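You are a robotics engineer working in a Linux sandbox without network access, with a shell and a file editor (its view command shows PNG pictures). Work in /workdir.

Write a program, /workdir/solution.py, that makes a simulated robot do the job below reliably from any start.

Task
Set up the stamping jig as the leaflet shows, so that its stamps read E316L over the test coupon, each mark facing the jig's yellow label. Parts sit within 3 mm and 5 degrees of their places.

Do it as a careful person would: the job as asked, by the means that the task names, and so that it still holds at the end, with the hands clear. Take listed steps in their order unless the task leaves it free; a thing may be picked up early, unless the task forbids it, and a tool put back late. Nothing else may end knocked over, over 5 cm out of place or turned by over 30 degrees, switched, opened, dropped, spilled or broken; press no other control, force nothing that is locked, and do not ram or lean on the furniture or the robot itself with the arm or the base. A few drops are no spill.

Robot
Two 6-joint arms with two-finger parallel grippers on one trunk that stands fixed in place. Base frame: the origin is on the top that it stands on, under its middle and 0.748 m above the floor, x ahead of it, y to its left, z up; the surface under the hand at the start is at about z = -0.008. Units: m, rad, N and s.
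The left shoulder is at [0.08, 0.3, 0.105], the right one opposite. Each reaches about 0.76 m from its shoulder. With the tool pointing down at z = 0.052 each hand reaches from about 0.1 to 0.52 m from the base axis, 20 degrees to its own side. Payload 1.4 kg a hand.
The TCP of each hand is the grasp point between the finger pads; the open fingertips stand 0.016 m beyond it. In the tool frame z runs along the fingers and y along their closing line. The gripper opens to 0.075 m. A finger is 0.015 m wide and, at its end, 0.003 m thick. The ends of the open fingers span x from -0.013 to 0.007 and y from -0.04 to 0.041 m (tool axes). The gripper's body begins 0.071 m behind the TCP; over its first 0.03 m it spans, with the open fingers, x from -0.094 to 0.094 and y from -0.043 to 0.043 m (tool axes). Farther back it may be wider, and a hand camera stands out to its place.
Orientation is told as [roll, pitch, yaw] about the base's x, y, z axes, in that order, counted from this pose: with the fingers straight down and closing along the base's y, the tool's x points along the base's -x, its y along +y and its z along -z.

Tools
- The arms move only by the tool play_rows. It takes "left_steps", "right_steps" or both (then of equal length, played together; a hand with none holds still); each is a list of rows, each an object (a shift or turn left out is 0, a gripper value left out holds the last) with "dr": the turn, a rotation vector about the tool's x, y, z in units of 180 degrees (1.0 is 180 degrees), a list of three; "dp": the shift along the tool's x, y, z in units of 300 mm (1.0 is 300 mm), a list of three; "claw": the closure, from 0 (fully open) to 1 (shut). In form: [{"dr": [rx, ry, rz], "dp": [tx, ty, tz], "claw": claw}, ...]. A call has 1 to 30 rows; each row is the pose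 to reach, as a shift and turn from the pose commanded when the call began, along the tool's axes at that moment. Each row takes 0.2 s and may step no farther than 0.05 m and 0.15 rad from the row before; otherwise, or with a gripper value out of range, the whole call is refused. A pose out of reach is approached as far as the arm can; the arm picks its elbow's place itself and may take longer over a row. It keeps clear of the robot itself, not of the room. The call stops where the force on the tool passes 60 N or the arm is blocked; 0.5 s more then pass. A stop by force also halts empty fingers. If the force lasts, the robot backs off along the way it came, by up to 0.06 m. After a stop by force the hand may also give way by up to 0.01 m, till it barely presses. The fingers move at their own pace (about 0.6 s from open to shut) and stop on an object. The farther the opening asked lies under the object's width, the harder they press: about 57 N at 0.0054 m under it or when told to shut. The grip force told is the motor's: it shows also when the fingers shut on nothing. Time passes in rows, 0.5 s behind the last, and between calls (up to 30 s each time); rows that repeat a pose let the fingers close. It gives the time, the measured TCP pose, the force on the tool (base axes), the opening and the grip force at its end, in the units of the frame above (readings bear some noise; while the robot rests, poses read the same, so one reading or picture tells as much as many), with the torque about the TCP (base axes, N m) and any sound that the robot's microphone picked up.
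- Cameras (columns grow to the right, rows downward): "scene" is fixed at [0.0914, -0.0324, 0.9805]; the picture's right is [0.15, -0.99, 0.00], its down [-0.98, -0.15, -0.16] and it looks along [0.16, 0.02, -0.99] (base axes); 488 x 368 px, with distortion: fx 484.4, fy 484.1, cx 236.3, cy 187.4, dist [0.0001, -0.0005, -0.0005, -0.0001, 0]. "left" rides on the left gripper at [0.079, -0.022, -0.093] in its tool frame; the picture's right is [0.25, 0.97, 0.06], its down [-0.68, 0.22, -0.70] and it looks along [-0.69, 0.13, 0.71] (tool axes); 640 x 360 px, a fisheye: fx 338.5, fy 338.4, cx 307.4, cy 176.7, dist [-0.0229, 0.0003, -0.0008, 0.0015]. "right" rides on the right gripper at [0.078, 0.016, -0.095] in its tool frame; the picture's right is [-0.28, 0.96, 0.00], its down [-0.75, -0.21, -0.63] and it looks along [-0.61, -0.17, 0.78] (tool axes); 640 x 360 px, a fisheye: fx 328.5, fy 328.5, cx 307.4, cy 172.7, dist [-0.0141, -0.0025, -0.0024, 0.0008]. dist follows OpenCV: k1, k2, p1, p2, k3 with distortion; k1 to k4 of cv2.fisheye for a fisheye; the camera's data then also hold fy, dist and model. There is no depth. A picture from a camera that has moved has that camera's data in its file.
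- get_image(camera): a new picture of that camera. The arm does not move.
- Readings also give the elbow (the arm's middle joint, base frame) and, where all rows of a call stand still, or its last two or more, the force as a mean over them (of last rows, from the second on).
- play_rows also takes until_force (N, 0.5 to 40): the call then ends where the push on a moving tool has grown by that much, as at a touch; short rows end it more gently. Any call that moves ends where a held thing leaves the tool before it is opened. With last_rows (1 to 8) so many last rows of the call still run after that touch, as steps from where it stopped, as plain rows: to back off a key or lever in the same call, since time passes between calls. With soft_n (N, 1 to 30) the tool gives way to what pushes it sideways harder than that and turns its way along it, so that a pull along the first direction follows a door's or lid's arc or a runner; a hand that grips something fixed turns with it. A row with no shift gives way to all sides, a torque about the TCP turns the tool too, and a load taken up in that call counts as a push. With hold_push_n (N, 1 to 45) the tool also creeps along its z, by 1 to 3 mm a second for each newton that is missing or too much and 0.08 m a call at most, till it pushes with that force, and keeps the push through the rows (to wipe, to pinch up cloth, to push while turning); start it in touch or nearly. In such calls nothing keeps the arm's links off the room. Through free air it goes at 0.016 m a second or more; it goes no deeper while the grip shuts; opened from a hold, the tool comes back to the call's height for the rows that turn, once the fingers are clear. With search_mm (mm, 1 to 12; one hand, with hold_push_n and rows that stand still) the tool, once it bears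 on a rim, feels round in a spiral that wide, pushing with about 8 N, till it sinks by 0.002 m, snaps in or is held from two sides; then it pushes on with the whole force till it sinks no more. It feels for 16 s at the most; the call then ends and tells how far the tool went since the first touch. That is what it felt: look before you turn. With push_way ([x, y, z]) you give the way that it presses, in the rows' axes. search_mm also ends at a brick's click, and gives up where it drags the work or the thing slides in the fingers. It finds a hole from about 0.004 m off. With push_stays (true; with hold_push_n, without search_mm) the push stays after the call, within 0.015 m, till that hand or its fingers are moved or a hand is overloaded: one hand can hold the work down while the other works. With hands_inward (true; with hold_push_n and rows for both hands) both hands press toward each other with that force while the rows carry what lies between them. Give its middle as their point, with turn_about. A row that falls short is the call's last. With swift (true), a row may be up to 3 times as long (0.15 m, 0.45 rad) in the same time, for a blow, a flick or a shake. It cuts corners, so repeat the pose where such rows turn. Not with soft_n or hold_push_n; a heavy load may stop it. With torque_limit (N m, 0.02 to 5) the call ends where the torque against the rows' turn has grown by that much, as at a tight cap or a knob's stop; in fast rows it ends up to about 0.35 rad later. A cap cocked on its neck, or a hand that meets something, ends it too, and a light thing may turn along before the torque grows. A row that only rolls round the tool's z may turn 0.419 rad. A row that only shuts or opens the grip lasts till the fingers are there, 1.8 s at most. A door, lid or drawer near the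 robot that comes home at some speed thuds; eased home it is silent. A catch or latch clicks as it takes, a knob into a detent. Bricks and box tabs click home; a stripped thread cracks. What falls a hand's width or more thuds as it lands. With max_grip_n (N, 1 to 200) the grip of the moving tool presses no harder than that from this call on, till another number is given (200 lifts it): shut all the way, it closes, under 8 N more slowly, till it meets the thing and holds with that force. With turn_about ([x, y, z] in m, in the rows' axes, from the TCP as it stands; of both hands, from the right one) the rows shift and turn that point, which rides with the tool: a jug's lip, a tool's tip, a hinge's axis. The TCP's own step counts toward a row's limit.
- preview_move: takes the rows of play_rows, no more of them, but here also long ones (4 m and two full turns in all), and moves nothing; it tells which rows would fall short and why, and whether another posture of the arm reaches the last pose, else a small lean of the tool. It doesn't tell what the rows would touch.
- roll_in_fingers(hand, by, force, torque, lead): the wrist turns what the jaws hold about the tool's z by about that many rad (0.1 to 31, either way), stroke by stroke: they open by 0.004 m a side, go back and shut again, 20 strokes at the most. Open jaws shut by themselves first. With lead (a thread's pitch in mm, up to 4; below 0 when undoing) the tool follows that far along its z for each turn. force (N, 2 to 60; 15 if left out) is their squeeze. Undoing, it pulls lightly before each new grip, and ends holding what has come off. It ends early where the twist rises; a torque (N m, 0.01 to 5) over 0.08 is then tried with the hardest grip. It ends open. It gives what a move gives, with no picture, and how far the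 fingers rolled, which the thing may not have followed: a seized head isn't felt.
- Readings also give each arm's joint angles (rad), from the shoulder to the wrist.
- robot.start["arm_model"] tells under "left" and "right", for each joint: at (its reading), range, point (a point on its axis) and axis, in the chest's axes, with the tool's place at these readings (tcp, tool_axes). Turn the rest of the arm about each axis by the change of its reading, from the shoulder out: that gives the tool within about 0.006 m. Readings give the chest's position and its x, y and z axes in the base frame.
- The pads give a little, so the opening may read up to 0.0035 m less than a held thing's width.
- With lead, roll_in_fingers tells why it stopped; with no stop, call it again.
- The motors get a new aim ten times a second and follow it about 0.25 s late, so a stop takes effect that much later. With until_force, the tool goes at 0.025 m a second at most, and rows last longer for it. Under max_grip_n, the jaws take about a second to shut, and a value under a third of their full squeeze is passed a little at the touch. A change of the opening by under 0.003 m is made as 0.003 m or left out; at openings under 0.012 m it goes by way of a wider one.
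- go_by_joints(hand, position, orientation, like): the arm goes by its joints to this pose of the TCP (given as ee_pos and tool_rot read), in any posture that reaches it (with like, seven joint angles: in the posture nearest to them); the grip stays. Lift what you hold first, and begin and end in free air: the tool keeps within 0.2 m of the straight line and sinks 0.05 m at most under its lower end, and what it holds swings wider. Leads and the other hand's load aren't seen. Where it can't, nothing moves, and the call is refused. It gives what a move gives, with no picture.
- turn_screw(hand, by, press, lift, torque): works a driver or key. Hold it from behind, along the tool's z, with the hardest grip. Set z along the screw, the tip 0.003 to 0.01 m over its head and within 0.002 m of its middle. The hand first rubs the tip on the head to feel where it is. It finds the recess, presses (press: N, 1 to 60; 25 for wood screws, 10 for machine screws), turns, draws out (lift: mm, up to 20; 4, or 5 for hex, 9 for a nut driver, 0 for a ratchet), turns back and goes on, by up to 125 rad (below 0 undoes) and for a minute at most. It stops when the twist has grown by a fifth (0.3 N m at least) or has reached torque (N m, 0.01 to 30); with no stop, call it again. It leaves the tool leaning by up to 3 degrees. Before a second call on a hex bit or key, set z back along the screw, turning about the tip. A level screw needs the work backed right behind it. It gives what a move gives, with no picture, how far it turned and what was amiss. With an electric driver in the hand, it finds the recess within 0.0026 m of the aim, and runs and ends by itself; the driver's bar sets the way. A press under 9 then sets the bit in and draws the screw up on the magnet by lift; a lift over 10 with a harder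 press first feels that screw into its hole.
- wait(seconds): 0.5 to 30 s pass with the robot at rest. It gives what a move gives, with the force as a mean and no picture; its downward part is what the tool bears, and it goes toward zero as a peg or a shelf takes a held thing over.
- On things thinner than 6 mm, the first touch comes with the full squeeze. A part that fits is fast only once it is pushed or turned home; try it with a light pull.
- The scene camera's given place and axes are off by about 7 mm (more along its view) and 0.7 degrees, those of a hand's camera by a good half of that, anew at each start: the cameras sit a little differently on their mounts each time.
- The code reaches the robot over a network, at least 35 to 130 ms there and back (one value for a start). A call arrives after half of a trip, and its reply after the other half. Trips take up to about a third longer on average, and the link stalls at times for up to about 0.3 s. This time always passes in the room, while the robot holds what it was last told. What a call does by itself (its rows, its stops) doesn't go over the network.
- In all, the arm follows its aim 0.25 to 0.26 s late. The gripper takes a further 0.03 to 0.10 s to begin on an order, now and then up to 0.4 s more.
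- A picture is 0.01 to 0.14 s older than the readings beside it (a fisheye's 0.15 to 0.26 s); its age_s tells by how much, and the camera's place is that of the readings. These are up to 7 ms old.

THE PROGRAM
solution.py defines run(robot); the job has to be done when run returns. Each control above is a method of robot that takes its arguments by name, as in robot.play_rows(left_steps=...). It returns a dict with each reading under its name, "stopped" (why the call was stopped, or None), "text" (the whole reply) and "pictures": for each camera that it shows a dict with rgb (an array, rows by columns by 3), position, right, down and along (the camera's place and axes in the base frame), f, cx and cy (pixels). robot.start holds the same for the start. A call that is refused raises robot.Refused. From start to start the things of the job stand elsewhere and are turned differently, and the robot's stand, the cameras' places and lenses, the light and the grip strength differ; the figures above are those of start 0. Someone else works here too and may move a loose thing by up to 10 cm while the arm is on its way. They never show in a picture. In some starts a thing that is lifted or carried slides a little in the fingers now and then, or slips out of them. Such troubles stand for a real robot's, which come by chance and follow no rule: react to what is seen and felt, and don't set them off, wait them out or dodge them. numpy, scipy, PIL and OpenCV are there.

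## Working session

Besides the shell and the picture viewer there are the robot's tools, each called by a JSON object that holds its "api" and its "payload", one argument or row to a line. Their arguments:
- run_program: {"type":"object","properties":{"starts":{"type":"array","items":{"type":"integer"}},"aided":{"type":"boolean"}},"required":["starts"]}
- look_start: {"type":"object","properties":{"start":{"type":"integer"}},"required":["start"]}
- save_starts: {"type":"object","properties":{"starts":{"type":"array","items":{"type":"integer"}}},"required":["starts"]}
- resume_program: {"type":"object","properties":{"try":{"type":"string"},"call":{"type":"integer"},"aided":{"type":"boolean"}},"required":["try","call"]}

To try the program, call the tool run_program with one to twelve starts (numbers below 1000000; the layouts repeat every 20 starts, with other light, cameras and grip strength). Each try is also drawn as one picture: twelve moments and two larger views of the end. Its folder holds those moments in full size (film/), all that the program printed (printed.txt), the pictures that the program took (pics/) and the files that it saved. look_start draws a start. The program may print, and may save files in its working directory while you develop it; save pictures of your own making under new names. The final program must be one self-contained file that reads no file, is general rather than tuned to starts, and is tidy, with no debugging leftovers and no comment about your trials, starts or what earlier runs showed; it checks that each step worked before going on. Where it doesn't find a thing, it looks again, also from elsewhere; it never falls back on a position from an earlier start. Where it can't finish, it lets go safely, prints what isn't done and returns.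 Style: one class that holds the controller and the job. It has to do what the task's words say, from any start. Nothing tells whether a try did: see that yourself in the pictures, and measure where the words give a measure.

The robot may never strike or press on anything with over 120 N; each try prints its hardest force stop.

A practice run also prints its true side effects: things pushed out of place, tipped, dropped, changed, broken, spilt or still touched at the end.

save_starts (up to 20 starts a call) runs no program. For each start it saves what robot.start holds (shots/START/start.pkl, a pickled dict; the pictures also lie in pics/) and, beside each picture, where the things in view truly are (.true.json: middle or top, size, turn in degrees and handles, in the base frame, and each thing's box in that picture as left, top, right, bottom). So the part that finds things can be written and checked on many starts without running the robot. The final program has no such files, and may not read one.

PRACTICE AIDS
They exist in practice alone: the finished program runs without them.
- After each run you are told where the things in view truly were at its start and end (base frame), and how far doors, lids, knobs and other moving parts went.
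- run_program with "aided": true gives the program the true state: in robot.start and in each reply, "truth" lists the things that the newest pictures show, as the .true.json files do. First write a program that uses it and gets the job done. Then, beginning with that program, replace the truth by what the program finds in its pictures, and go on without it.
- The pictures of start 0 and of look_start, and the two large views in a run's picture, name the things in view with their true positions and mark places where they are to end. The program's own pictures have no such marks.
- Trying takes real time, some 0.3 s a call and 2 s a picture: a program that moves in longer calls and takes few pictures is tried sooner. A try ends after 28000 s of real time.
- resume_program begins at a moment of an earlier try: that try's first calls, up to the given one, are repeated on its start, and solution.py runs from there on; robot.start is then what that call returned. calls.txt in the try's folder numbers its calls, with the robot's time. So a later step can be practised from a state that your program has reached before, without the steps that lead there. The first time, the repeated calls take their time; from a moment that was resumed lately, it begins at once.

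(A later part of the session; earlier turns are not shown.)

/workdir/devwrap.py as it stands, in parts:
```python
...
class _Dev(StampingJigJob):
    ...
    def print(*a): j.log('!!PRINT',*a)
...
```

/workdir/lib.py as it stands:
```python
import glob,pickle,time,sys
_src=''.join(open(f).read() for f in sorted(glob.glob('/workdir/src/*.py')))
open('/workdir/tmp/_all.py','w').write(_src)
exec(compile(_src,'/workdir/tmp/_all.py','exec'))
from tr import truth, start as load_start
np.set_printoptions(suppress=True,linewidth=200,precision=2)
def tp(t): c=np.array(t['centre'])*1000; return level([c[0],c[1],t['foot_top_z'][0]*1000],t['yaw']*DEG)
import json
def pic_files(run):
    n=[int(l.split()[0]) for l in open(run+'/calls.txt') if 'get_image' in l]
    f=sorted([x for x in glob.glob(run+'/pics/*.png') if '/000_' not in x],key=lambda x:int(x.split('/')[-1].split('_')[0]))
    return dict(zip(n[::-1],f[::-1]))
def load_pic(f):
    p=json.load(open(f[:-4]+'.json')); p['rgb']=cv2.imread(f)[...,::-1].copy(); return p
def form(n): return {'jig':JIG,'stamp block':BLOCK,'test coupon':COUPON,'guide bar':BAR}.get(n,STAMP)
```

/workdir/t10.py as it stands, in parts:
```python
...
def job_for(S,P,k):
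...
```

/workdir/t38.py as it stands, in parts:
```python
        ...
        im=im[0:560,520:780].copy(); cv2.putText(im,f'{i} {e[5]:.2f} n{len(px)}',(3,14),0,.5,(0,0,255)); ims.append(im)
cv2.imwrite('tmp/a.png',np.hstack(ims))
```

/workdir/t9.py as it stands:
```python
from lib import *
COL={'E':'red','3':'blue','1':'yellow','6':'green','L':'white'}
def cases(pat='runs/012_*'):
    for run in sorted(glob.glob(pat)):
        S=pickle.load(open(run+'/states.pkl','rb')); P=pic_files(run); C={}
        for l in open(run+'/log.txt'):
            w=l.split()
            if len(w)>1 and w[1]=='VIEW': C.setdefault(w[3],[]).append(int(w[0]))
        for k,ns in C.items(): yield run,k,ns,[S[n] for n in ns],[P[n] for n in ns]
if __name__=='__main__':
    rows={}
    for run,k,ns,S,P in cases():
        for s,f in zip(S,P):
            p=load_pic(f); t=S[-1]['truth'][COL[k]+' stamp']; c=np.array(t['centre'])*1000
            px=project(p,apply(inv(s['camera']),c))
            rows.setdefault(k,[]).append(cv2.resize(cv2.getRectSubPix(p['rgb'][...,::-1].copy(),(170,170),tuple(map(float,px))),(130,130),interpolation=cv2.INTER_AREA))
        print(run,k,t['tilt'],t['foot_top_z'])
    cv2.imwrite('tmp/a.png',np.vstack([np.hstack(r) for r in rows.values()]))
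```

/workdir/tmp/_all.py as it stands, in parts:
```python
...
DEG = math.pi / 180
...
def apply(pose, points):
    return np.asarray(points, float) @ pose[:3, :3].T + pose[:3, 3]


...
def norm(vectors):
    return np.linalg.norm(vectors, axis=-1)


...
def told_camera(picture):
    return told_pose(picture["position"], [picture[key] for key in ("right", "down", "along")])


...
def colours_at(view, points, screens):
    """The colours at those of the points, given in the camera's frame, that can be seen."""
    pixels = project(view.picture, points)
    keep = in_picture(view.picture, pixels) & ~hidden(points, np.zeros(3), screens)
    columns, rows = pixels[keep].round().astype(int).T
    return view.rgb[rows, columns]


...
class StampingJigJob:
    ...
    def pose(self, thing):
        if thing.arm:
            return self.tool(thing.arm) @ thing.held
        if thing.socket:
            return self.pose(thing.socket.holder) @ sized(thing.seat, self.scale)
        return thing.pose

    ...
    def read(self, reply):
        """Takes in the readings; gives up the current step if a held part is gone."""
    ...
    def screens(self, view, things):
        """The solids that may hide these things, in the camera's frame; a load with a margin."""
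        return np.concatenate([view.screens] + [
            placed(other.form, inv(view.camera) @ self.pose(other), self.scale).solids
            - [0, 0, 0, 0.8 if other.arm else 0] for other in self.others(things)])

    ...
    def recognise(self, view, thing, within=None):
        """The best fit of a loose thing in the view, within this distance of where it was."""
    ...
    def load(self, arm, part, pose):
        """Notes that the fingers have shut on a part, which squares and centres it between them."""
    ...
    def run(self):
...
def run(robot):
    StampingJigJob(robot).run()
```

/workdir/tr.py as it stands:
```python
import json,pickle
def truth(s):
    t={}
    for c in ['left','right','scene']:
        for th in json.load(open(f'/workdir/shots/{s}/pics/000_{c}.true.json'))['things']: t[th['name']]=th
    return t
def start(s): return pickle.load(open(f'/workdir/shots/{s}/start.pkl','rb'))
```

{"api": "run_program", "payload": {
  "starts": [100,101,102,103,104,105,106,107,108,109]
}}

```text
start 100: the program ran to its end; ended at 972 s after 526 calls; force stops 0; side effects: none; picture: runs/033_start100/film.png
truly, at the start (base frame, m): stamping jig base middle [0.247, 0.008, 0.023], turned -7.0 degrees; test coupon middle [0.223, 0.258, 0.014], turned 99.0 degrees; guide bar middle [0.314, 0.25, 0.021], turned -85.0 degrees; green stamp middle [0.277, -0.173, 0.034], turned 81.0 degrees; white stamp middle [0.27, -0.215, 0.034], turned 81.0 degrees; blue stamp middle [0.337, -0.226, 0.034], turned 81.0 degrees; yellow stamp middle [0.291, -0.087, 0.034], turned 81.0 degrees; red stamp middle [0.351, -0.141, 0.034], turned 81.0 degrees; pink stamp middle [0.344, -0.184, 0.034], turned -99.0 degrees; turntable base middle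 [0.45, 0.416, 0.039], turned -112.0 degrees; guide board middle [0.274, 0.234, 0.001], turned -90.0 degrees; stamp block middle [0.314, -0.157, 0.006], turned -99.0 degrees; purple stamp middle [0.284, -0.13, 0.034], turned -99.0 degrees; orange stamp middle [0.358, -0.098, 0.034], turned -99.0 degrees; leaflet middle [0.557, 0.108, 0.125], turned -82.0 degrees; blanket middle [0.227, 0.623, 0.014], its own corners [[0.146, 0.607, -0.005], [0.258, 0.561, -0.007], [0.326, 0.544, -0.007], [0.267, 0.719, -0.007]], 18% lying open
truly, at the end (base frame, m): stamping jig base middle [0.247, 0.008, 0.023], turned -7.0 degrees; test coupon middle [0.247, 0.008, 0.024], turned 173.0 degrees; guide bar middle [0.247, 0.008, 0.039], turned -7.0 degrees; green stamp middle [0.266, 0.006, 0.067], turned -5.0 degrees; white stamp middle [0.285, 0.003, 0.067], turned -7.0 degrees; blue stamp middle [0.228, 0.01, 0.067], turned -7.0 degrees; yellow stamp middle [0.246, 0.008, 0.067], turned -6.0 degrees; red stamp middle [0.208, 0.012, 0.067], turned -6.0 degrees; guide board middle [0.274, 0.234, 0.001], turned -90.0 degrees; blanket middle [0.227, 0.623, 0.014], its own corners [[0.146, 0.607, -0.005], [0.258, 0.561, -0.007], [0.326, 0.544, -0.007], [0.267, 0.719, -0.007]], 18% lying open; turntable base middle [0.45, 0.416, 0.039], turned -112.0 degrees; pink stamp middle [0.344, -0.184, 0.034], turned -99.0 degrees; stamp block middle [0.314, -0.157, 0.006], turned -99.0 degrees; purple stamp middle [0.284, -0.13, 0.034], turned -99.0 degrees; orange stamp middle [0.358, -0.098, 0.034], turned -99.0 degrees; leaflet middle [0.557, 0.108, 0.125], turned -82.0 degrees
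Trying again: the stamp 6 did not go in.

start 101: the program ran to its end; ended at 884 s after 448 calls; force stops 0; side effects: none; picture: runs/033_start101/film.png
truly, at the start (base frame, m): stamping jig base middle [0.21, 0.011, 0.033], turned -20.0 degrees; test coupon middle [0.226, 0.181, 0.024], turned 87.0 degrees; guide bar middle [0.28, 0.193, 0.029], turned -82.0 degrees; green stamp middle [0.216, -0.236, 0.045], turned 82.0 degrees; white stamp middle [0.28, -0.292, 0.045], turned -98.0 degrees; blue stamp middle [0.209, -0.282, 0.045], turned 82.0 degrees; yellow stamp middle [0.294, -0.201, 0.045], turned 82.0 degrees; red stamp middle [0.229, -0.144, 0.045], turned -11.0 degrees; pink stamp middle [0.287, -0.246, 0.045], turned -98.0 degrees; turntable base middle [0.482, 0.388, 0.047], turned -66.0 degrees; orange stamp middle [0.3, -0.155, 0.045], turned -98.0 degrees; leaflet middle [0.503, -0.139, 0.132], turned -82.0 degrees; stamp block middle [0.255, -0.218, 0.015], turned -98.0 degrees; guide board middle [0.266, 0.179, 0.009], turned -93.0 degrees; purple stamp middle [0.222, -0.19, 0.045], turned -98.0 degrees; blanket middle [0.296, 0.581, 0.021], its own corners [[0.213, 0.58, 0.003], [0.316, 0.515, 0.0], [0.38, 0.487, 0.0], [0.352, 0.669, 0.0]], 18% lying open
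truly, at the end (base frame, m): stamping jig base middle [0.21, 0.011, 0.033], turned -20.0 degrees; test coupon middle [0.21, 0.01, 0.034], turned 160.0 degrees; guide bar middle [0.21, 0.011, 0.05], turned -20.0 degrees; green stamp middle [0.23, 0.004, 0.08], turned -19.0 degrees; white stamp middle [0.249, -0.003, 0.08], turned -20.0 degrees; blue stamp middle [0.191, 0.017, 0.08], turned -20.0 degrees; yellow stamp middle [0.21, 0.01, 0.08], turned -20.0 degrees; red stamp middle [0.171, 0.024, 0.08], turned -20.0 degrees; pink stamp middle [0.287, -0.246, 0.045], turned -98.0 degrees; stamp block middle [0.255, -0.218, 0.015], turned -98.0 degrees; blanket middle [0.296, 0.581, 0.021], its own corners [[0.213, 0.58, 0.003], [0.316, 0.515, 0.0], [0.38, 0.487, 0.0], [0.352, 0.669, 0.0]], 18% lying open; purple stamp middle [0.222, -0.19, 0.045], turned -98.0 degrees; orange stamp middle [0.3, -0.155, 0.045], turned -98.0 degrees; guide board middle [0.266, 0.179, 0.009], turned -93.0 degrees; turntable base middle [0.482, 0.388, 0.047], turned -66.0 degrees; leaflet middle [0.503, -0.139, 0.132], turned -82.0 degrees
Trying again: the stamp 6 has slipped out of the fingers.
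Trying again: the stamp 6 has slipped out of the fingers.

start 102: the program ran to its end; ended at 911 s after 445 calls; force stops 0; side effects: none; picture: runs/033_start102/film.png
truly, at the start (base frame, m): stamping jig base middle [0.258, 0.056, 0.026], turned 97.0 degrees; test coupon middle [0.28, 0.265, 0.019], turned 90.0 degrees; guide bar middle [0.358, 0.247, 0.024], turned 94.0 degrees; green stamp middle [0.35, -0.128, 0.038], turned 84.0 degrees; white stamp middle [0.286, -0.078, 0.038], turned 84.0 degrees; blue stamp middle [0.342, -0.216, 0.038], turned 84.0 degrees; yellow stamp middle [0.278, -0.165, 0.038], turned 81.0 degrees; red stamp middle [0.273, -0.209, 0.038], turned 178.0 degrees; guide board middle [0.306, 0.264, 0.004], turned -96.0 degrees; pink stamp middle [0.346, -0.172, 0.038], turned -96.0 degrees; stamp block middle [0.314, -0.147, 0.009], turned -96.0 degrees; turntable base middle [0.502, 0.444, 0.038], turned -132.0 degrees; purple stamp middle [0.282, -0.121, 0.038], turned -96.0 degrees; orange stamp middle [0.354, -0.084, 0.038], turned -96.0 degrees; leaflet middle [0.556, 0.012, 0.127], turned -103.0 degrees; blanket middle [0.328, 0.668, 0.016], its own corners [[0.246, 0.664, -0.002], [0.351, 0.603, -0.005], [0.416, 0.576, -0.005], [0.381, 0.758, -0.005]], 18% lying open
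truly, at the end (base frame, m): stamping jig base middle [0.258, 0.056, 0.026], turned 97.0 degrees; test coupon middle [0.259, 0.056, 0.027], turned 97.0 degrees; guide bar middle [0.258, 0.057, 0.042], turned 97.0 degrees; green stamp middle [0.256, 0.076, 0.071], turned 96.0 degrees; white stamp middle [0.254, 0.096, 0.071], turned 97.0 degrees; blue stamp middle [0.261, 0.037, 0.071], turned 97.0 degrees; yellow stamp middle [0.258, 0.056, 0.071], turned 96.0 degrees; red stamp middle [0.263, 0.018, 0.071], turned 98.0 degrees; guide board middle [0.306, 0.264, 0.004], turned -96.0 degrees; pink stamp middle [0.346, -0.172, 0.038], turned -96.0 degrees; stamp block middle [0.314, -0.147, 0.009], turned -96.0 degrees; purple stamp middle [0.282, -0.121, 0.038], turned -96.0 degrees; blanket middle [0.328, 0.668, 0.016], its own corners [[0.246, 0.664, -0.002], [0.351, 0.603, -0.005], [0.416, 0.576, -0.005], [0.381, 0.758, -0.005]], 18% lying open; turntable base middle [0.502, 0.444, 0.038], turned -132.0 degrees; orange stamp middle [0.354, -0.084, 0.038], turned -96.0 degrees
Trying again: the test coupon was missed.
Trying again: the test coupon was missed.

start 103: the program ran to its end; ended at 1034 s after 490 calls; force stops 0; side effects: none; picture: runs/033_start103/film.png
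truly, at the start (base frame, m): stamping jig base middle [0.336, 0.101, 0.031], turned -104.0 degrees; test coupon middle [0.255, 0.346, 0.024], turned 83.0 degrees; guide bar middle [0.317, 0.332, 0.029], turned -81.0 degrees; green stamp middle [0.231, -0.028, 0.043], turned 82.0 degrees; white stamp middle [0.218, -0.121, 0.043], turned -5.0 degrees; blue stamp middle [0.211, -0.167, 0.043], turned 172.0 degrees; yellow stamp middle [0.296, -0.084, 0.043], turned 82.0 degrees; red stamp middle [0.283, -0.177, 0.043], turned 83.0 degrees; guide board middle [0.282, 0.334, 0.008], turned -107.0 degrees; pink stamp middle [0.29, -0.131, 0.043], turned -98.0 degrees; turntable base middle [0.507, 0.461, 0.045], turned -145.0 degrees; stamp block middle [0.257, -0.102, 0.013], turned -98.0 degrees; leaflet middle [0.577, 0.091, 0.13], turned -92.0 degrees; orange stamp middle [0.303, -0.038, 0.043], turned -98.0 degrees; purple stamp middle [0.224, -0.074, 0.043], turned -98.0 degrees; blanket middle [0.388, 0.709, 0.019], its own corners [[0.306, 0.716, 0.0], [0.401, 0.642, -0.002], [0.463, 0.607, -0.002], [0.452, 0.791, -0.002]], 18% lying open
truly, at the end (base frame, m): stamping jig base middle [0.336, 0.101, 0.031], turned -104.0 degrees; test coupon middle [0.336, 0.1, 0.031], turned -104.0 degrees; guide bar middle [0.337, 0.101, 0.048], turned 76.0 degrees; green stamp middle [0.332, 0.081, 0.078], turned -103.0 degrees; white stamp middle [0.327, 0.061, 0.078], turned -105.0 degrees; blue stamp middle [0.341, 0.121, 0.078], turned -104.0 degrees; yellow stamp middle [0.337, 0.101, 0.078], turned -104.0 degrees; red stamp middle [0.346, 0.142, 0.078], turned -104.0 degrees; guide board middle [0.282, 0.334, 0.008], turned -107.0 degrees; pink stamp middle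 [0.29, -0.131, 0.043], turned -98.0 degrees; stamp block middle [0.257, -0.102, 0.013], turned -98.0 degrees; turntable base middle [0.507, 0.461, 0.045], turned -145.0 degrees; purple stamp middle [0.224, -0.074, 0.043], turned -98.0 degrees; blanket middle [0.388, 0.709, 0.019], its own corners [[0.306, 0.716, 0.0], [0.401, 0.642, -0.002], [0.463, 0.607, -0.002], [0.452, 0.791, -0.002]], 18% lying open; orange stamp middle [0.302, -0.038, 0.043], turned -98.0 degrees
Trying again: something is in the way of the right hand.
Trying again: something is in the way of the right hand.

start 104: the program ran to its end; ended at 964 s after 529 calls; force stops 0; side effects: none; picture: runs/033_start104/film.png
truly, at the start (base frame, m): stamping jig base middle [0.295, -0.013, 0.024], turned 4.0 degrees; test coupon middle [0.258, 0.242, 0.019], turned 100.0 degrees; guide bar middle [0.328, 0.244, 0.024], turned -75.0 degrees; green stamp middle [0.304, -0.258, 0.035], turned 101.0 degrees; white stamp middle [0.37, -0.245, 0.035], turned -167.0 degrees; blue stamp middle [0.279, -0.131, 0.035], turned 101.0 degrees; yellow stamp middle [0.296, -0.216, 0.035], turned 101.0 degrees; red stamp middle [0.353, -0.161, 0.035], turned 101.0 degrees; pink stamp middle [0.361, -0.203, 0.035], turned -79.0 degrees; guide board middle [0.295, 0.247, 0.004], turned -82.0 degrees; stamp block middle [0.324, -0.188, 0.008], turned -79.0 degrees; purple stamp middle [0.287, -0.174, 0.035], turned -79.0 degrees; orange stamp middle [0.345, -0.118, 0.035], turned -79.0 degrees; turntable base middle [0.497, 0.478, 0.036], turned -44.0 degrees; leaflet middle [0.61, -0.033, 0.126], turned -82.0 degrees; blanket middle [0.286, 0.633, 0.015], its own corners [[0.205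, 0.622, -0.004], [0.314, 0.57, -0.006], [0.381, 0.549, -0.006], [0.332, 0.727, -0.006]], 18% lying open
truly, at the end (base frame, m): stamping jig base middle [0.295, -0.013, 0.024], turned 4.0 degrees; test coupon middle [0.295, -0.012, 0.025], turned -176.0 degrees; guide bar middle [0.295, -0.013, 0.04], turned 4.0 degrees; green stamp middle [0.314, -0.011, 0.068], turned 3.0 degrees; white stamp middle [0.333, -0.01, 0.068], turned 4.0 degrees; blue stamp middle [0.276, -0.014, 0.068], turned 5.0 degrees; yellow stamp middle [0.295, -0.013, 0.068], turned 4.0 degrees; red stamp middle [0.256, -0.016, 0.068], turned 5.0 degrees; guide board middle [0.295, 0.247, 0.004], turned -82.0 degrees; purple stamp middle [0.287, -0.174, 0.035], turned -79.0 degrees; pink stamp middle [0.361, -0.203, 0.035], turned -79.0 degrees; blanket middle [0.286, 0.633, 0.015], its own corners [[0.205, 0.622, -0.004], [0.314, 0.57, -0.006], [0.381, 0.549, -0.006], [0.332, 0.727, -0.006]], 18% lying open; stamp block middle [0.324, -0.188, 0.008], turned -79.0 degrees; orange stamp middle [0.345, -0.118, 0.035], turned -79.0 degrees; turntable base middle [0.497, 0.478, 0.036], turned -44.0 degrees
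Trying again: the guide bar has slipped out of the fingers.
Trying again: something is in the way of the right hand.

start 105: the program ran to its end; ended at 737 s after 367 calls; force stops 0; side effects: none; picture: runs/033_start105/film.png
truly, at the start (base frame, m): stamping jig base middle [0.203, 0.07, 0.034], turned 9.0 degrees; test coupon middle [0.19, 0.285, 0.025], turned 106.0 degrees; guide bar middle [0.291, 0.279, 0.026], turned -52.0 degrees; green stamp middle [0.263, -0.09, 0.046], turned 99.0 degrees; white stamp middle [0.36, -0.22, 0.046], turned 99.0 degrees; blue stamp middle [0.344, -0.125, 0.046], turned 99.0 degrees; yellow stamp middle [0.278, -0.185, 0.046], turned 99.0 degrees; red stamp middle [0.286, -0.232, 0.046], turned 99.0 degrees; pink stamp middle [0.352, -0.173, 0.046], turned -81.0 degrees; stamp block middle [0.311, -0.155, 0.016], turned -81.0 degrees; turntable base middle [0.381, 0.457, 0.045], turned -100.0 degrees; guide board middle [0.231, 0.283, 0.009], turned -92.0 degrees; purple stamp middle [0.271, -0.138, 0.046], turned -81.0 degrees; orange stamp middle [0.336, -0.078, 0.046], turned -81.0 degrees; leaflet middle [0.557, 0.089, 0.132], turned -85.0 degrees; blanket middle [0.2, 0.663, 0.021], its own corners [[0.119, 0.646, 0.003], [0.233, 0.602, 0.0], [0.301, 0.587, 0.001], [0.238, 0.76, 0.0]], 18% lying open
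truly, at the end (base frame, m): stamping jig base middle [0.203, 0.07, 0.034], turned 9.0 degrees; test coupon middle [0.203, 0.07, 0.035], turned -171.0 degrees; guide bar middle [0.203, 0.07, 0.052], turned 8.0 degrees; green stamp middle [0.224, 0.073, 0.083], turned 9.0 degrees; white stamp middle [0.245, 0.077, 0.083], turned 7.0 degrees; blue stamp middle [0.182, 0.067, 0.083], turned 7.0 degrees; yellow stamp middle [0.203, 0.07, 0.083], turned 8.0 degrees; red stamp middle [0.161, 0.064, 0.083], turned 8.0 degrees; guide board middle [0.23, 0.283, 0.009], turned -92.0 degrees; turntable base middle [0.381, 0.457, 0.045], turned -100.0 degrees; pink stamp middle [0.352, -0.173, 0.046], turned -81.0 degrees; purple stamp middle [0.27, -0.138, 0.046], turned -81.0 degrees; stamp block middle [0.311, -0.155, 0.016], turned -81.0 degrees; blanket middle [0.2, 0.663, 0.021], its own corners [[0.119, 0.646, 0.003], [0.233, 0.602, 0.0], [0.301, 0.587, 0.001], [0.238, 0.76, 0.0]], 18% lying open; orange stamp middle [0.336, -0.078, 0.046], turned -81.0 degrees

start 106: the program ran to its end; ended at 683 s after 331 calls; force stops 0; side effects: none; picture: runs/033_start106/film.png
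truly, at the start (base frame, m): stamping jig base middle [0.279, 0.168, 0.028], turned -131.0 degrees; test coupon middle [0.416, 0.361, 0.023], turned -134.0 degrees; guide bar middle [0.452, 0.319, 0.028], turned 42.0 degrees; green stamp middle [0.235, 0.018, 0.039], turned -125.0 degrees; white stamp middle [0.18, -0.046, 0.039], turned 50.0 degrees; blue stamp middle [0.153, -0.078, 0.039], turned -44.0 degrees; yellow stamp middle [0.257, -0.056, 0.039], turned 50.0 degrees; red stamp middle [0.203, -0.121, 0.039], turned 50.0 degrees; guide board middle [0.445, 0.333, 0.008], turned -134.0 degrees; pink stamp middle [0.23, -0.088, 0.039], turned -130.0 degrees; orange stamp middle [0.285, -0.024, 0.039], turned -130.0 degrees; stamp block middle [0.219, -0.051, 0.012], turned -130.0 degrees; leaflet middle [0.558, -0.003, 0.13], turned -126.0 degrees; purple stamp middle [0.208, -0.014, 0.039], turned -130.0 degrees; turntable base middle [0.72, 0.441, 0.041], turned -87.0 degrees; blanket middle [0.632, 0.653, 0.019], its own corners [[0.558, 0.69, 0.001], [0.619, 0.585, -0.001], [0.663, 0.53, -0.001], [0.722, 0.705, -0.001]], 18% lying open
truly, at the end (base frame, m): stamping jig base middle [0.279, 0.168, 0.028], turned -131.0 degrees; test coupon middle [0.279, 0.167, 0.029], turned -131.0 degrees; guide bar middle [0.279, 0.168, 0.043], turned -131.0 degrees; green stamp middle [0.266, 0.154, 0.071], turned -131.0 degrees; white stamp middle [0.254, 0.139, 0.071], turned -130.0 degrees; blue stamp middle [0.291, 0.182, 0.071], turned -131.0 degrees; yellow stamp middle [0.278, 0.168, 0.071], turned -131.0 degrees; red stamp middle [0.303, 0.195, 0.071], turned -132.0 degrees; guide board middle [0.445, 0.333, 0.008], turned -134.0 degrees; pink stamp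 middle [0.23, -0.088, 0.039], turned -130.0 degrees; stamp block middle [0.219, -0.051, 0.012], turned -130.0 degrees; orange stamp middle [0.285, -0.024, 0.039], turned -130.0 degrees; purple stamp middle [0.208, -0.014, 0.039], turned -130.0 degrees

start 107: the program ran to its end; ended at 972 s after 446 calls; force stops 0; side effects: none; picture: runs/033_start107/film.png
truly, at the start (base frame, m): stamping jig base middle [0.285, 0.02, 0.027], turned 5.0 degrees; test coupon middle [0.248, 0.185, 0.02], turned -96.0 degrees; guide bar middle [0.328, 0.187, 0.026], turned 90.0 degrees; green stamp middle [0.222, -0.234, 0.037], turned 89.0 degrees; white stamp middle [0.225, -0.151, 0.037], turned 84.0 degrees; blue stamp middle [0.286, -0.278, 0.037], turned 89.0 degrees; yellow stamp middle [0.288, -0.194, 0.037], turned 89.0 degrees; red stamp middle [0.221, -0.276, 0.037], turned 89.0 degrees; pink stamp middle [0.287, -0.236, 0.037], turned -91.0 degrees; turntable base middle [0.396, 0.386, 0.041], turned -115.0 degrees; stamp block middle [0.255, -0.214, 0.01], turned -91.0 degrees; purple stamp middle [0.223, -0.192, 0.037], turned -91.0 degrees; orange stamp middle [0.29, -0.152, 0.037], turned -91.0 degrees; guide board middle [0.279, 0.204, 0.007], turned -94.0 degrees; leaflet middle [0.505, -0.062, 0.129], turned -100.0 degrees; blanket middle [0.298, 0.602, 0.018], its own corners [[0.216, 0.6, 0.0], [0.318, 0.536, -0.003], [0.382, 0.507, -0.003], [0.354, 0.689, -0.003]], 18% lying open
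truly, at the end (base frame, m): stamping jig base middle [0.285, 0.02, 0.027], turned 5.0 degrees; test coupon middle [0.284, 0.02, 0.027], turned 5.0 degrees; guide bar middle [0.285, 0.02, 0.042], turned -175.0 degrees; green stamp middle [0.303, 0.021, 0.069], turned 5.0 degrees; white stamp middle [0.322, 0.023, 0.069], turned 5.0 degrees; blue stamp middle [0.267, 0.018, 0.069], turned 5.0 degrees; yellow stamp middle [0.285, 0.02, 0.069], turned 5.0 degrees; red stamp middle [0.248, 0.017, 0.069], turned 5.0 degrees; pink stamp middle [0.287, -0.236, 0.037], turned -91.0 degrees; turntable base middle [0.396, 0.386, 0.041], turned -115.0 degrees; stamp block middle [0.255, -0.214, 0.01], turned -91.0 degrees; purple stamp middle [0.223, -0.192, 0.037], turned -91.0 degrees; guide board middle [0.279, 0.204, 0.007], turned -94.0 degrees; blanket middle [0.298, 0.602, 0.018], its own corners [[0.216, 0.6, 0.0], [0.318, 0.536, -0.003], [0.382, 0.507, -0.003], [0.354, 0.689, -0.003]], 18% lying open; orange stamp middle [0.29, -0.152, 0.037], turned -91.0 degrees; leaflet middle [0.505, -0.062, 0.129], turned -100.0 degrees

start 108: the program ran to its end; ended at 1077 s after 509 calls; force stops 0; side effects: none; picture: runs/033_start108/film.png
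truly, at the start (base frame, m): stamping jig base middle [0.342, -0.034, 0.021], turned 177.0 degrees; test coupon middle [0.302, 0.157, 0.016], turned 82.0 degrees; guide bar middle [0.389, 0.155, 0.021], turned -103.0 degrees; green stamp middle [0.24, -0.233, 0.031], turned 75.0 degrees; white stamp middle [0.229, -0.273, 0.031], turned 75.0 degrees; blue stamp middle [0.262, -0.152, 0.031], turned 75.0 degrees; yellow stamp middle [0.313, -0.209, 0.031], turned 75.0 degrees; red stamp middle [0.292, -0.29, 0.031], turned 75.0 degrees; pink stamp middle [0.302, -0.249, 0.031], turned -105.0 degrees; turntable base middle [0.505, 0.314, 0.036], turned -98.0 degrees; orange stamp middle [0.324, -0.169, 0.031], turned -105.0 degrees; stamp block middle [0.277, -0.221, 0.005], turned -105.0 degrees; guide board middle [0.34, 0.152, 0.001], turned -98.0 degrees; purple stamp middle [0.251, -0.193, 0.031], turned -105.0 degrees; leaflet middle [0.567, -0.15, 0.123], turned -105.0 degrees; blanket middle [0.445, 0.556, 0.012], its own corners [[0.364, 0.568, -0.006], [0.455, 0.488, -0.008], [0.514, 0.449, -0.008], [0.514, 0.634, -0.008]], 18% lying open
truly, at the end (base frame, m): stamping jig base middle [0.342, -0.034, 0.021], turned 177.0 degrees; test coupon middle [0.341, -0.035, 0.021], turned 177.0 degrees; guide bar middle [0.342, -0.034, 0.036], turned -3.0 degrees; green stamp middle [0.324, -0.033, 0.063], turned 176.0 degrees; white stamp middle [0.305, -0.032, 0.063], turned 177.0 degrees; blue stamp middle [0.36, -0.035, 0.063], turned 177.0 degrees; yellow stamp middle [0.342, -0.034, 0.063], turned 177.0 degrees; red stamp middle [0.379, -0.036, 0.063], turned 177.0 degrees; pink stamp middle [0.302, -0.249, 0.031], turned -105.0 degrees; stamp block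 middle [0.276, -0.221, 0.005], turned -105.0 degrees; purple stamp middle [0.251, -0.193, 0.031], turned -105.0 degrees; orange stamp middle [0.324, -0.169, 0.031], turned -105.0 degrees; guide board middle [0.34, 0.152, 0.001], turned -98.0 degrees; turntable base middle [0.505, 0.314, 0.036], turned -98.0 degrees; leaflet middle [0.567, -0.15, 0.123], turned -105.0 degrees
Trying again: the stamp E has slipped out of the fingers.
Trying again: the stamp E has slipped out of the fingers.

start 109: the program ran to its end; ended at 851 s after 418 calls; force stops 0; side effects: none; picture: runs/033_start109/film.png
truly, at the start (base frame, m): stamping jig base middle [0.295, 0.017, 0.025], turned 169.0 degrees; test coupon middle [0.212, 0.181, 0.019], turned 80.0 degrees; guide bar middle [0.279, 0.155, 0.023], turned 83.0 degrees; green stamp middle [0.335, -0.157, 0.036], turned 83.0 degrees; white stamp middle [0.274, -0.106, 0.036], turned -100.0 degrees; blue stamp middle [0.257, -0.234, 0.036], turned 83.0 degrees; yellow stamp middle [0.263, -0.191, 0.036], turned 79.0 degrees; red stamp middle [0.324, -0.243, 0.036], turned -11.0 degrees; pink stamp middle [0.329, -0.2, 0.036], turned -97.0 degrees; stamp block middle [0.299, -0.174, 0.009], turned -97.0 degrees; orange stamp middle [0.34, -0.114, 0.036], turned -97.0 degrees; purple stamp middle [0.268, -0.149, 0.036], turned -97.0 degrees; turntable base middle [0.491, 0.458, 0.039], turned -61.0 degrees; guide board middle [0.251, 0.174, 0.004], turned -100.0 degrees; leaflet middle [0.566, 0.048, 0.127], turned -84.0 degrees; blanket middle [0.282, 0.638, 0.016], its own corners [[0.2, 0.63, -0.003], [0.307, 0.573, -0.005], [0.373, 0.549, -0.005], [0.332, 0.729, -0.005]], 18% lying open
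truly, at the end (base frame, m): stamping jig base middle [0.295, 0.017, 0.025], turned 169.0 degrees; test coupon middle [0.295, 0.017, 0.026], turned 169.0 degrees; guide bar middle [0.295, 0.017, 0.041], turned 169.0 degrees; green stamp middle [0.276, 0.021, 0.069], turned 169.0 degrees; white stamp middle [0.257, 0.025, 0.069], turned 170.0 degrees; blue stamp middle [0.313, 0.014, 0.069], turned 169.0 degrees; yellow stamp middle [0.295, 0.017, 0.069], turned 169.0 degrees; red stamp middle [0.332, 0.01, 0.069], turned 169.0 degrees; pink stamp middle [0.329, -0.2, 0.036], turned -97.0 degrees; guide board middle [0.251, 0.174, 0.004], turned -100.0 degrees; stamp block middle [0.299, -0.174, 0.009], turned -97.0 degrees; purple stamp middle [0.268, -0.149, 0.036], turned -97.0 degrees; blanket middle [0.282, 0.638, 0.016], its own corners [[0.2, 0.63, -0.003], [0.307, 0.573, -0.005], [0.373, 0.549, -0.005], [0.332, 0.729, -0.005]], 18% lying open; turntable base middle [0.491, 0.458, 0.039], turned -61.0 degrees; orange stamp middle [0.34, -0.114, 0.036], turned -97.0 degrees
Trying again: something is in the way of the left hand.
```

```bash
cd /workdir; md5sum solution.py runs/033_start100/solution.py; grep get_image runs/033_start102/calls.txt | awk '$1>70 && $1<200{printf "%s ",$1}'; echo; python3 - <<'E'
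from lib import *
P=pic_files('runs/033_start102'); ns=[n for n in sorted(P) if 80<n<175][:20]; ims=[]
for n in ns:
    im=cv2.resize(cv2.imread(P[n]),(390,219),interpolation=cv2.INTER_AREA); cv2.putText(im,str(n),(3,14),0,.5,(0,0,255)); ims.append(im)
while len(ims)%4: ims.append(ims[0]*0)
cv2.imwrite('tmp/a.png',np.vstack([np.hstack(ims[i:i+4]) for i in range(0,len(ims),4)]))
E
```

```text
afb8d766827bdd192872b543b35c6512  solution.py
afb8d766827bdd192872b543b35c6512  runs/033_start100/solution.py
72 79 82 86 97 100 103 107 110 118 121 126 136 139 142 146 149 153 157 161 164 168 173 175 181 183 187 192 196 199 
```

View /workdir/tmp/a.png

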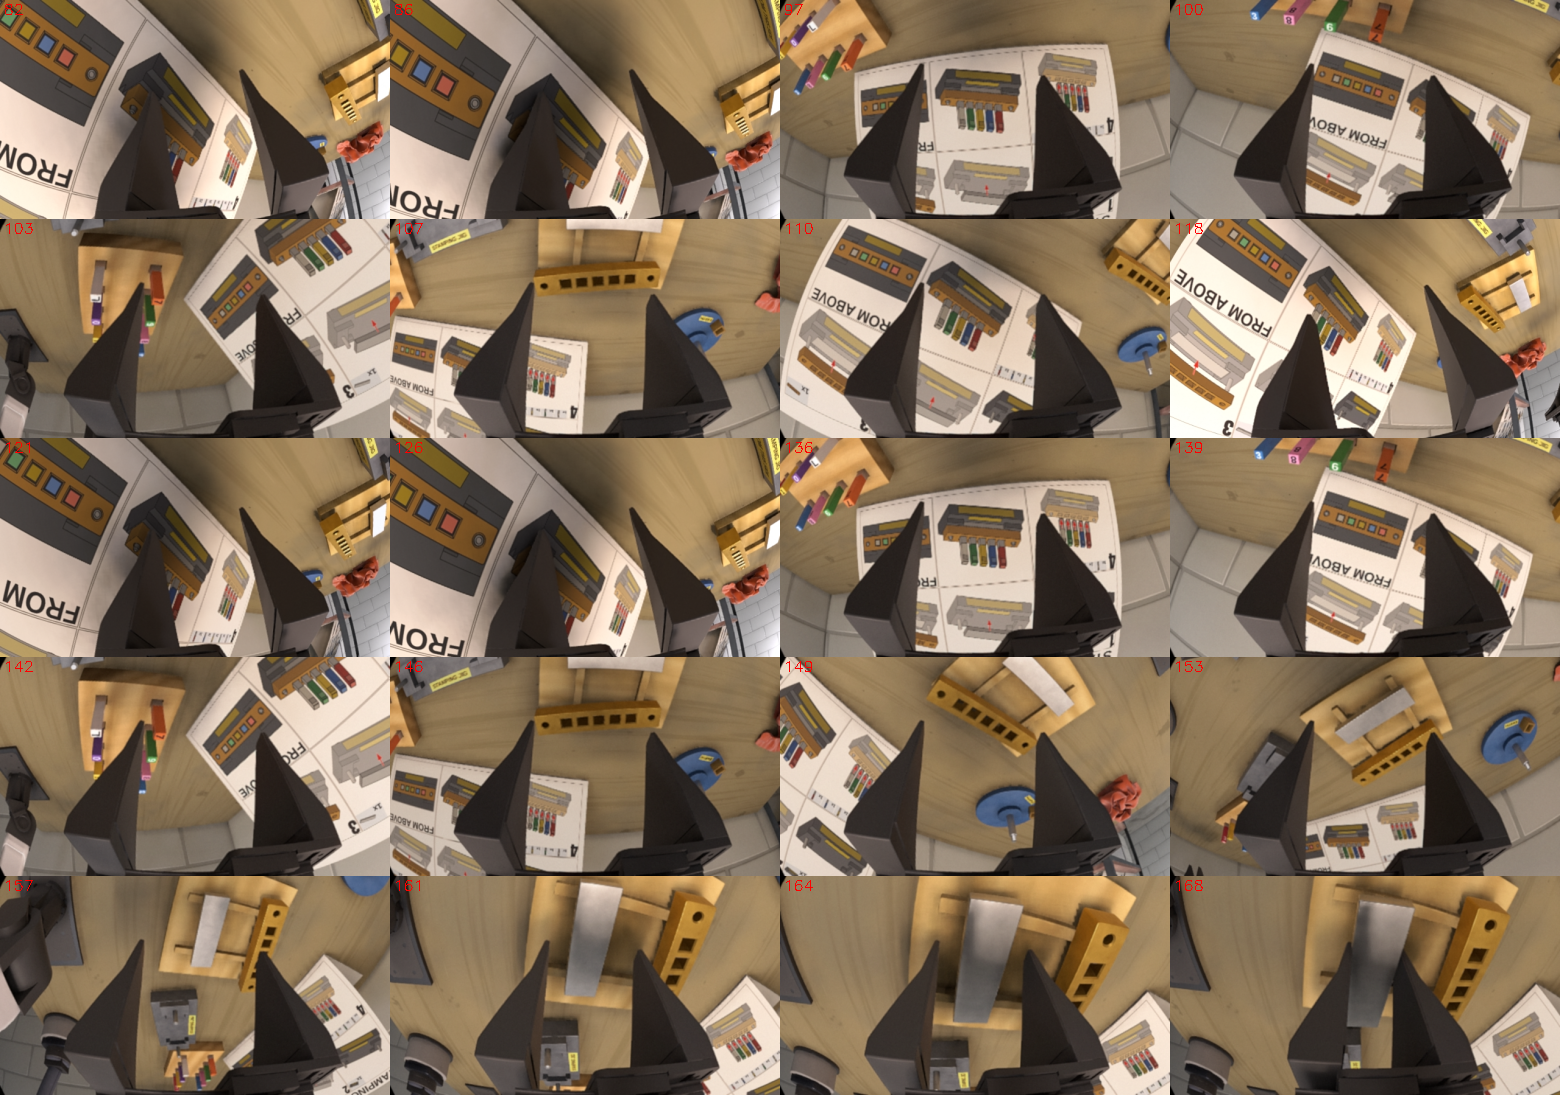

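View /workdir/runs/033_start102/film.png

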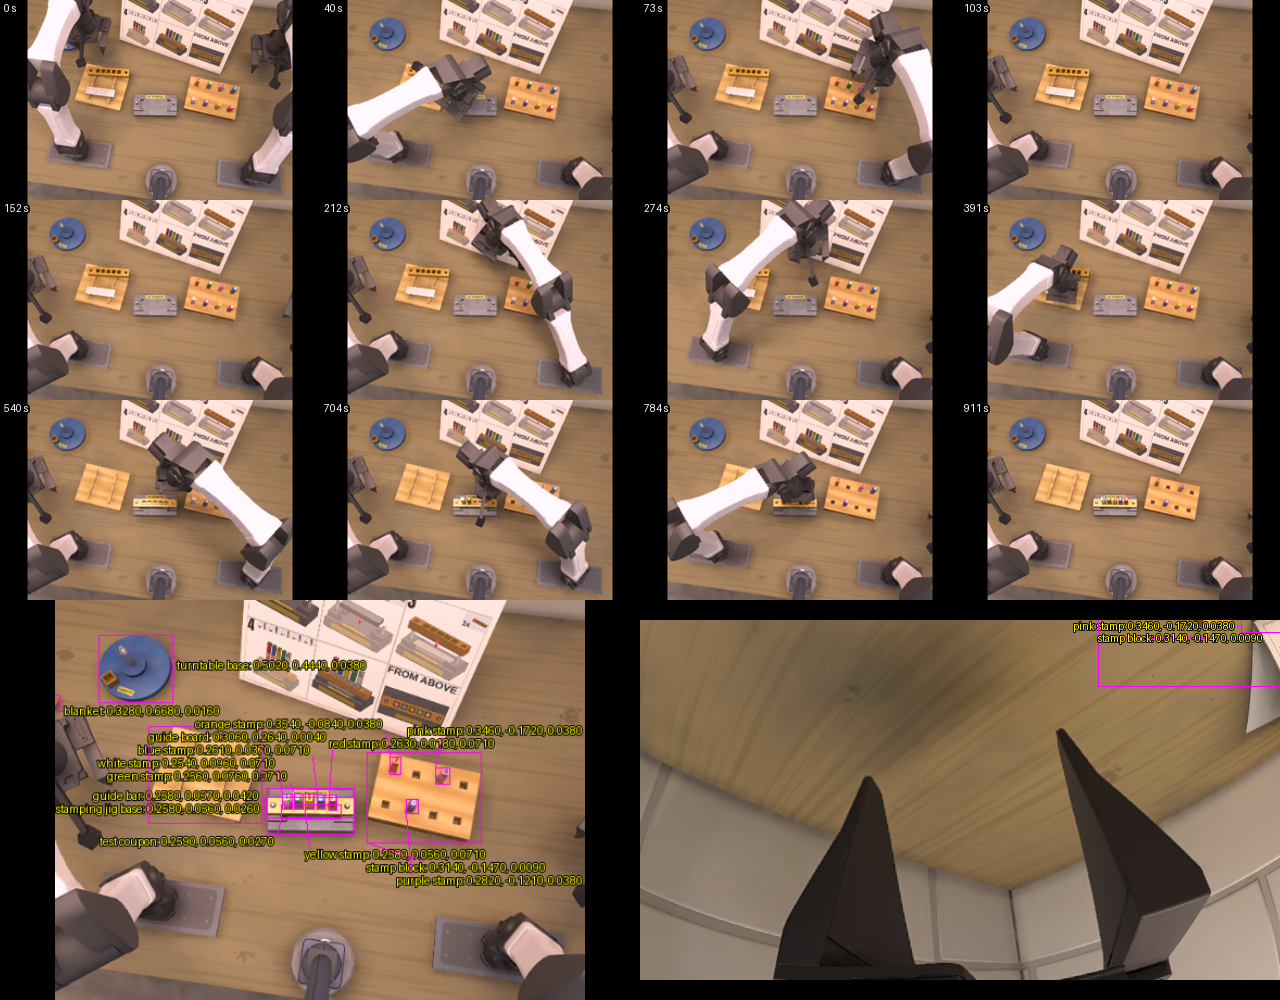

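```bash
cd /workdir; cat > t40.py <<'E'
"""true and false coupon fits in recorded views, with features"""
from t10 import *
from multiprocessing import Pool
def feats(j,v,f):
    th=j.coupon; sc=j.screens(v,[th])-[0,0,0,3]
    def col(p): return colours_at(v,apply(f.seen,np.array(p,float)*j.scale),sc)+10
    face=col([(x,y,10) for x in range(-48,49,4) for y in (-10,-5,0,5,10)]); sides=[col([(x,y,-3) for x in range(-48,49,8)]) for y in (-25,25)]
    w=lambda c: np.median(c[:,0]/c[:,2]) if len(c)>2 else np.nan
    if len(face)<10: return None
    t=np.log(face[:,0]/face[:,2]); b=np.log(face.mean(1))
    return [f.score,f.pose[0,3],f.pose[2,3]-j.table,math.acos(min(1,f.pose[2,2]))/DEG,np.ptp(np.percentile(t,(5,95))),np.ptp(np.percentile(b,(5,95))),*sorted(w(s)/w(face) for s in sides),np.median(face.mean(1))/np.median(v.rgb.mean(2)+10),len(face)]
def one(run):
    out=[]; P=pic_files(run)
    if '033' in run:
        S0=pickle.load(open('runs/032_start82/states.pkl','rb')); s0=S0[max(n for n in S0 if n<80)]; S={}
        for n in P:
            if 62<n<155 and 'scene' not in P[n]:
                p=load_pic(P[n]); h='left' if 'left' in P[n] else 'right'
                S[n]={**s0,'camera':told_camera(p),'hand':h,'screens':next(s['screens'] for s in S0.values() if s['hand']==h)}
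        true=s0['things'][2][2]; first=list(S); later=[]
    else:
        S=pickle.load(open(run+'/states.pkl','rb')); L=open(run+'/log.txt').read().split('\n')
        pick=next(int(l.split()[0]) for l in L if 'PICK test' in l); true=S[min(n for n in S if n>pick)]['things'][2][2]
        high=[n for n in S if S[n]['camera'][2,3]>S[n]['table']+190]
        first=[n for n in high if pick-18<n<=pick+5]
        later=[n for n in high if n>pick+60 and (S[n]['camera'][0,3]+S[n]['camera'][0,2]*250)>330][::3][:5]
    for n in first+later:
        j,(v,),_=job_for([S[n]],[P[n]],'E'); j.calibrated=True; c=j.coupon; c.pose=None; c.socket=None; c.found=False
        f=j.recognise(v,c); x=f and feats(j,v,f)
        if x: out.append((run[5:],n,norm((f.pose-true)[:2,3])<(40 if '033' in run else 15) and n in first,x))
    return out
if __name__=='__main__':
    R=sum(Pool(2).map(one,['runs/033_start102']+sorted(sum([glob.glob(f'runs/{a}*') for a in ('025','026','028','031','032')],[])),1),[])
    pickle.dump(R,open('tmp/coupons.pkl','wb'))
    T=np.array([r[3] for r in R if r[2]]); print('score x z tilt tintspread brightspread warmlo warmhi bright n'); print(len(T)); print(np.nanpercentile(T,(0,2,10,50,90,98,100),axis=0))
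    for r in R:
        if not r[2]: print(*r[:2],np.array(r[3]))
E
time timeout 560 python3 t40.py
```

```text
Traceback (most recent call last):
  File "/workdir/t40.py", line 33, in <module>
    R=sum(Pool(2).map(one,['runs/033_start102']+sorted(sum([glob.glob(f'runs/{a}*') for a in ('025','026','028','031','032')],[])),1),[])
TypeError: can only concatenate list (not "NoneType") to list

real	0m25.119s
user	0m45.686s
sys	0m0.968s
```

```bash
cd /workdir && md5sum solution.py && wc -l solution.py src/*.py && cat t40.py && cat build.sh
```

```text
afb8d766827bdd192872b543b35c6512  solution.py
  2082 solution.py
   119 src/a_geom.py
   178 src/b_shapes.py
   168 src/c_fit.py
   126 src/d_find.py
   117 src/e_marks.py
   130 src/f_arm.py
  1244 src/g_job.py
  4164 total
"""true and false coupon fits in recorded views, with features"""
from t10 import *
from multiprocessing import Pool
def feats(j,v,f):
    th=j.coupon; sc=j.screens(v,[th])-[0,0,0,3]
    def col(p): return colours_at(v,apply(f.seen,np.array(p,float)*j.scale),sc)+10
    face=col([(x,y,10) for x in range(-48,49,4) for y in (-10,-5,0,5,10)]); sides=[col([(x,y,-3) for x in range(-48,49,8)]) for y in (-25,25)]
    w=lambda c: np.median(c[:,0]/c[:,2]) if len(c)>2 else np.nan
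    if len(face)<10: return None
    t=np.log(face[:,0]/face[:,2]); b=np.log(face.mean(1))
    return [f.score,f.pose[0,3],f.pose[2,3]-j.table,math.acos(min(1,f.pose[2,2]))/DEG,np.ptp(np.percentile(t,(5,95))),np.ptp(np.percentile(b,(5,95))),*sorted(w(s)/w(face) for s in sides),np.median(face.mean(1))/np.median(v.rgb.mean(2)+10),len(face)]
def one(run):
    out=[]; P=pic_files(run)
    if '033' in run:
        S0=pickle.load(open('runs/032_start82/states.pkl','rb')); s0=S0[max(n for n in S0 if n<80)]; S={}
        for n in P:
            if 62<n<155 and 'scene' not in P[n]:
                p=load_pic(P[n]); h='left' if 'left' in P[n] else 'right'
                S[n]={**s0,'camera':told_camera(p),'hand':h,'screens':next(s['screens'] for s in S0.values() if s['hand']==h)}
        true=s0['things'][2][2]; first=list(S); later=[]
    else:
        S=pickle.load(open(run+'/states.pkl','rb')); L=open(run+'/log.txt').read().split('\n')
        pick=next(int(l.split()[0]) for l in L if 'PICK test' in l); true=S[min(n for n in S if n>pick)]['things'][2][2]
        high=[n for n in S if S[n]['camera'][2,3]>S[n]['table']+190]
        first=[n for n in high if pick-18<n<=pick+5]
        later=[n for n in high if n>pick+60 and (S[n]['camera'][0,3]+S[n]['camera'][0,2]*250)>330][::3][:5]
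    for n in first+later:
        j,(v,),_=job_for([S[n]],[P[n]],'E'); j.calibrated=True; c=j.coupon; c.pose=None; c.socket=None; c.found=False
        f=j.recognise(v,c); x=f and feats(j,v,f)
        if x: out.append((run[5:],n,norm((f.pose-true)[:2,3])<(40 if '033' in run else 15) and n in first,x))
    return out
if __name__=='__main__':
    R=sum(Pool(2).map(one,['runs/033_start102']+sorted(sum([glob.glob(f'runs/{a}*') for a in ('025','026','028','031','032')],[])),1),[])
    pickle.dump(R,open('tmp/coupons.pkl','wb'))
    T=np.array([r[3] for r in R if r[2]]); print('score x z tilt tintspread brightspread warmlo warmhi bright n'); print(len(T)); print(np.nanpercentile(T,(0,2,10,50,90,98,100),axis=0))
    for r in R:
        if not r[2]: print(*r[:2],np.array(r[3]))
#!/bin/sh
# build.sh [final | extra.py]
cd /workdir; cat src/*.py > solution.py; [ "$1" = final ] || cat devwrap.py $1 >> solution.py; python3 -c "import solution"
```

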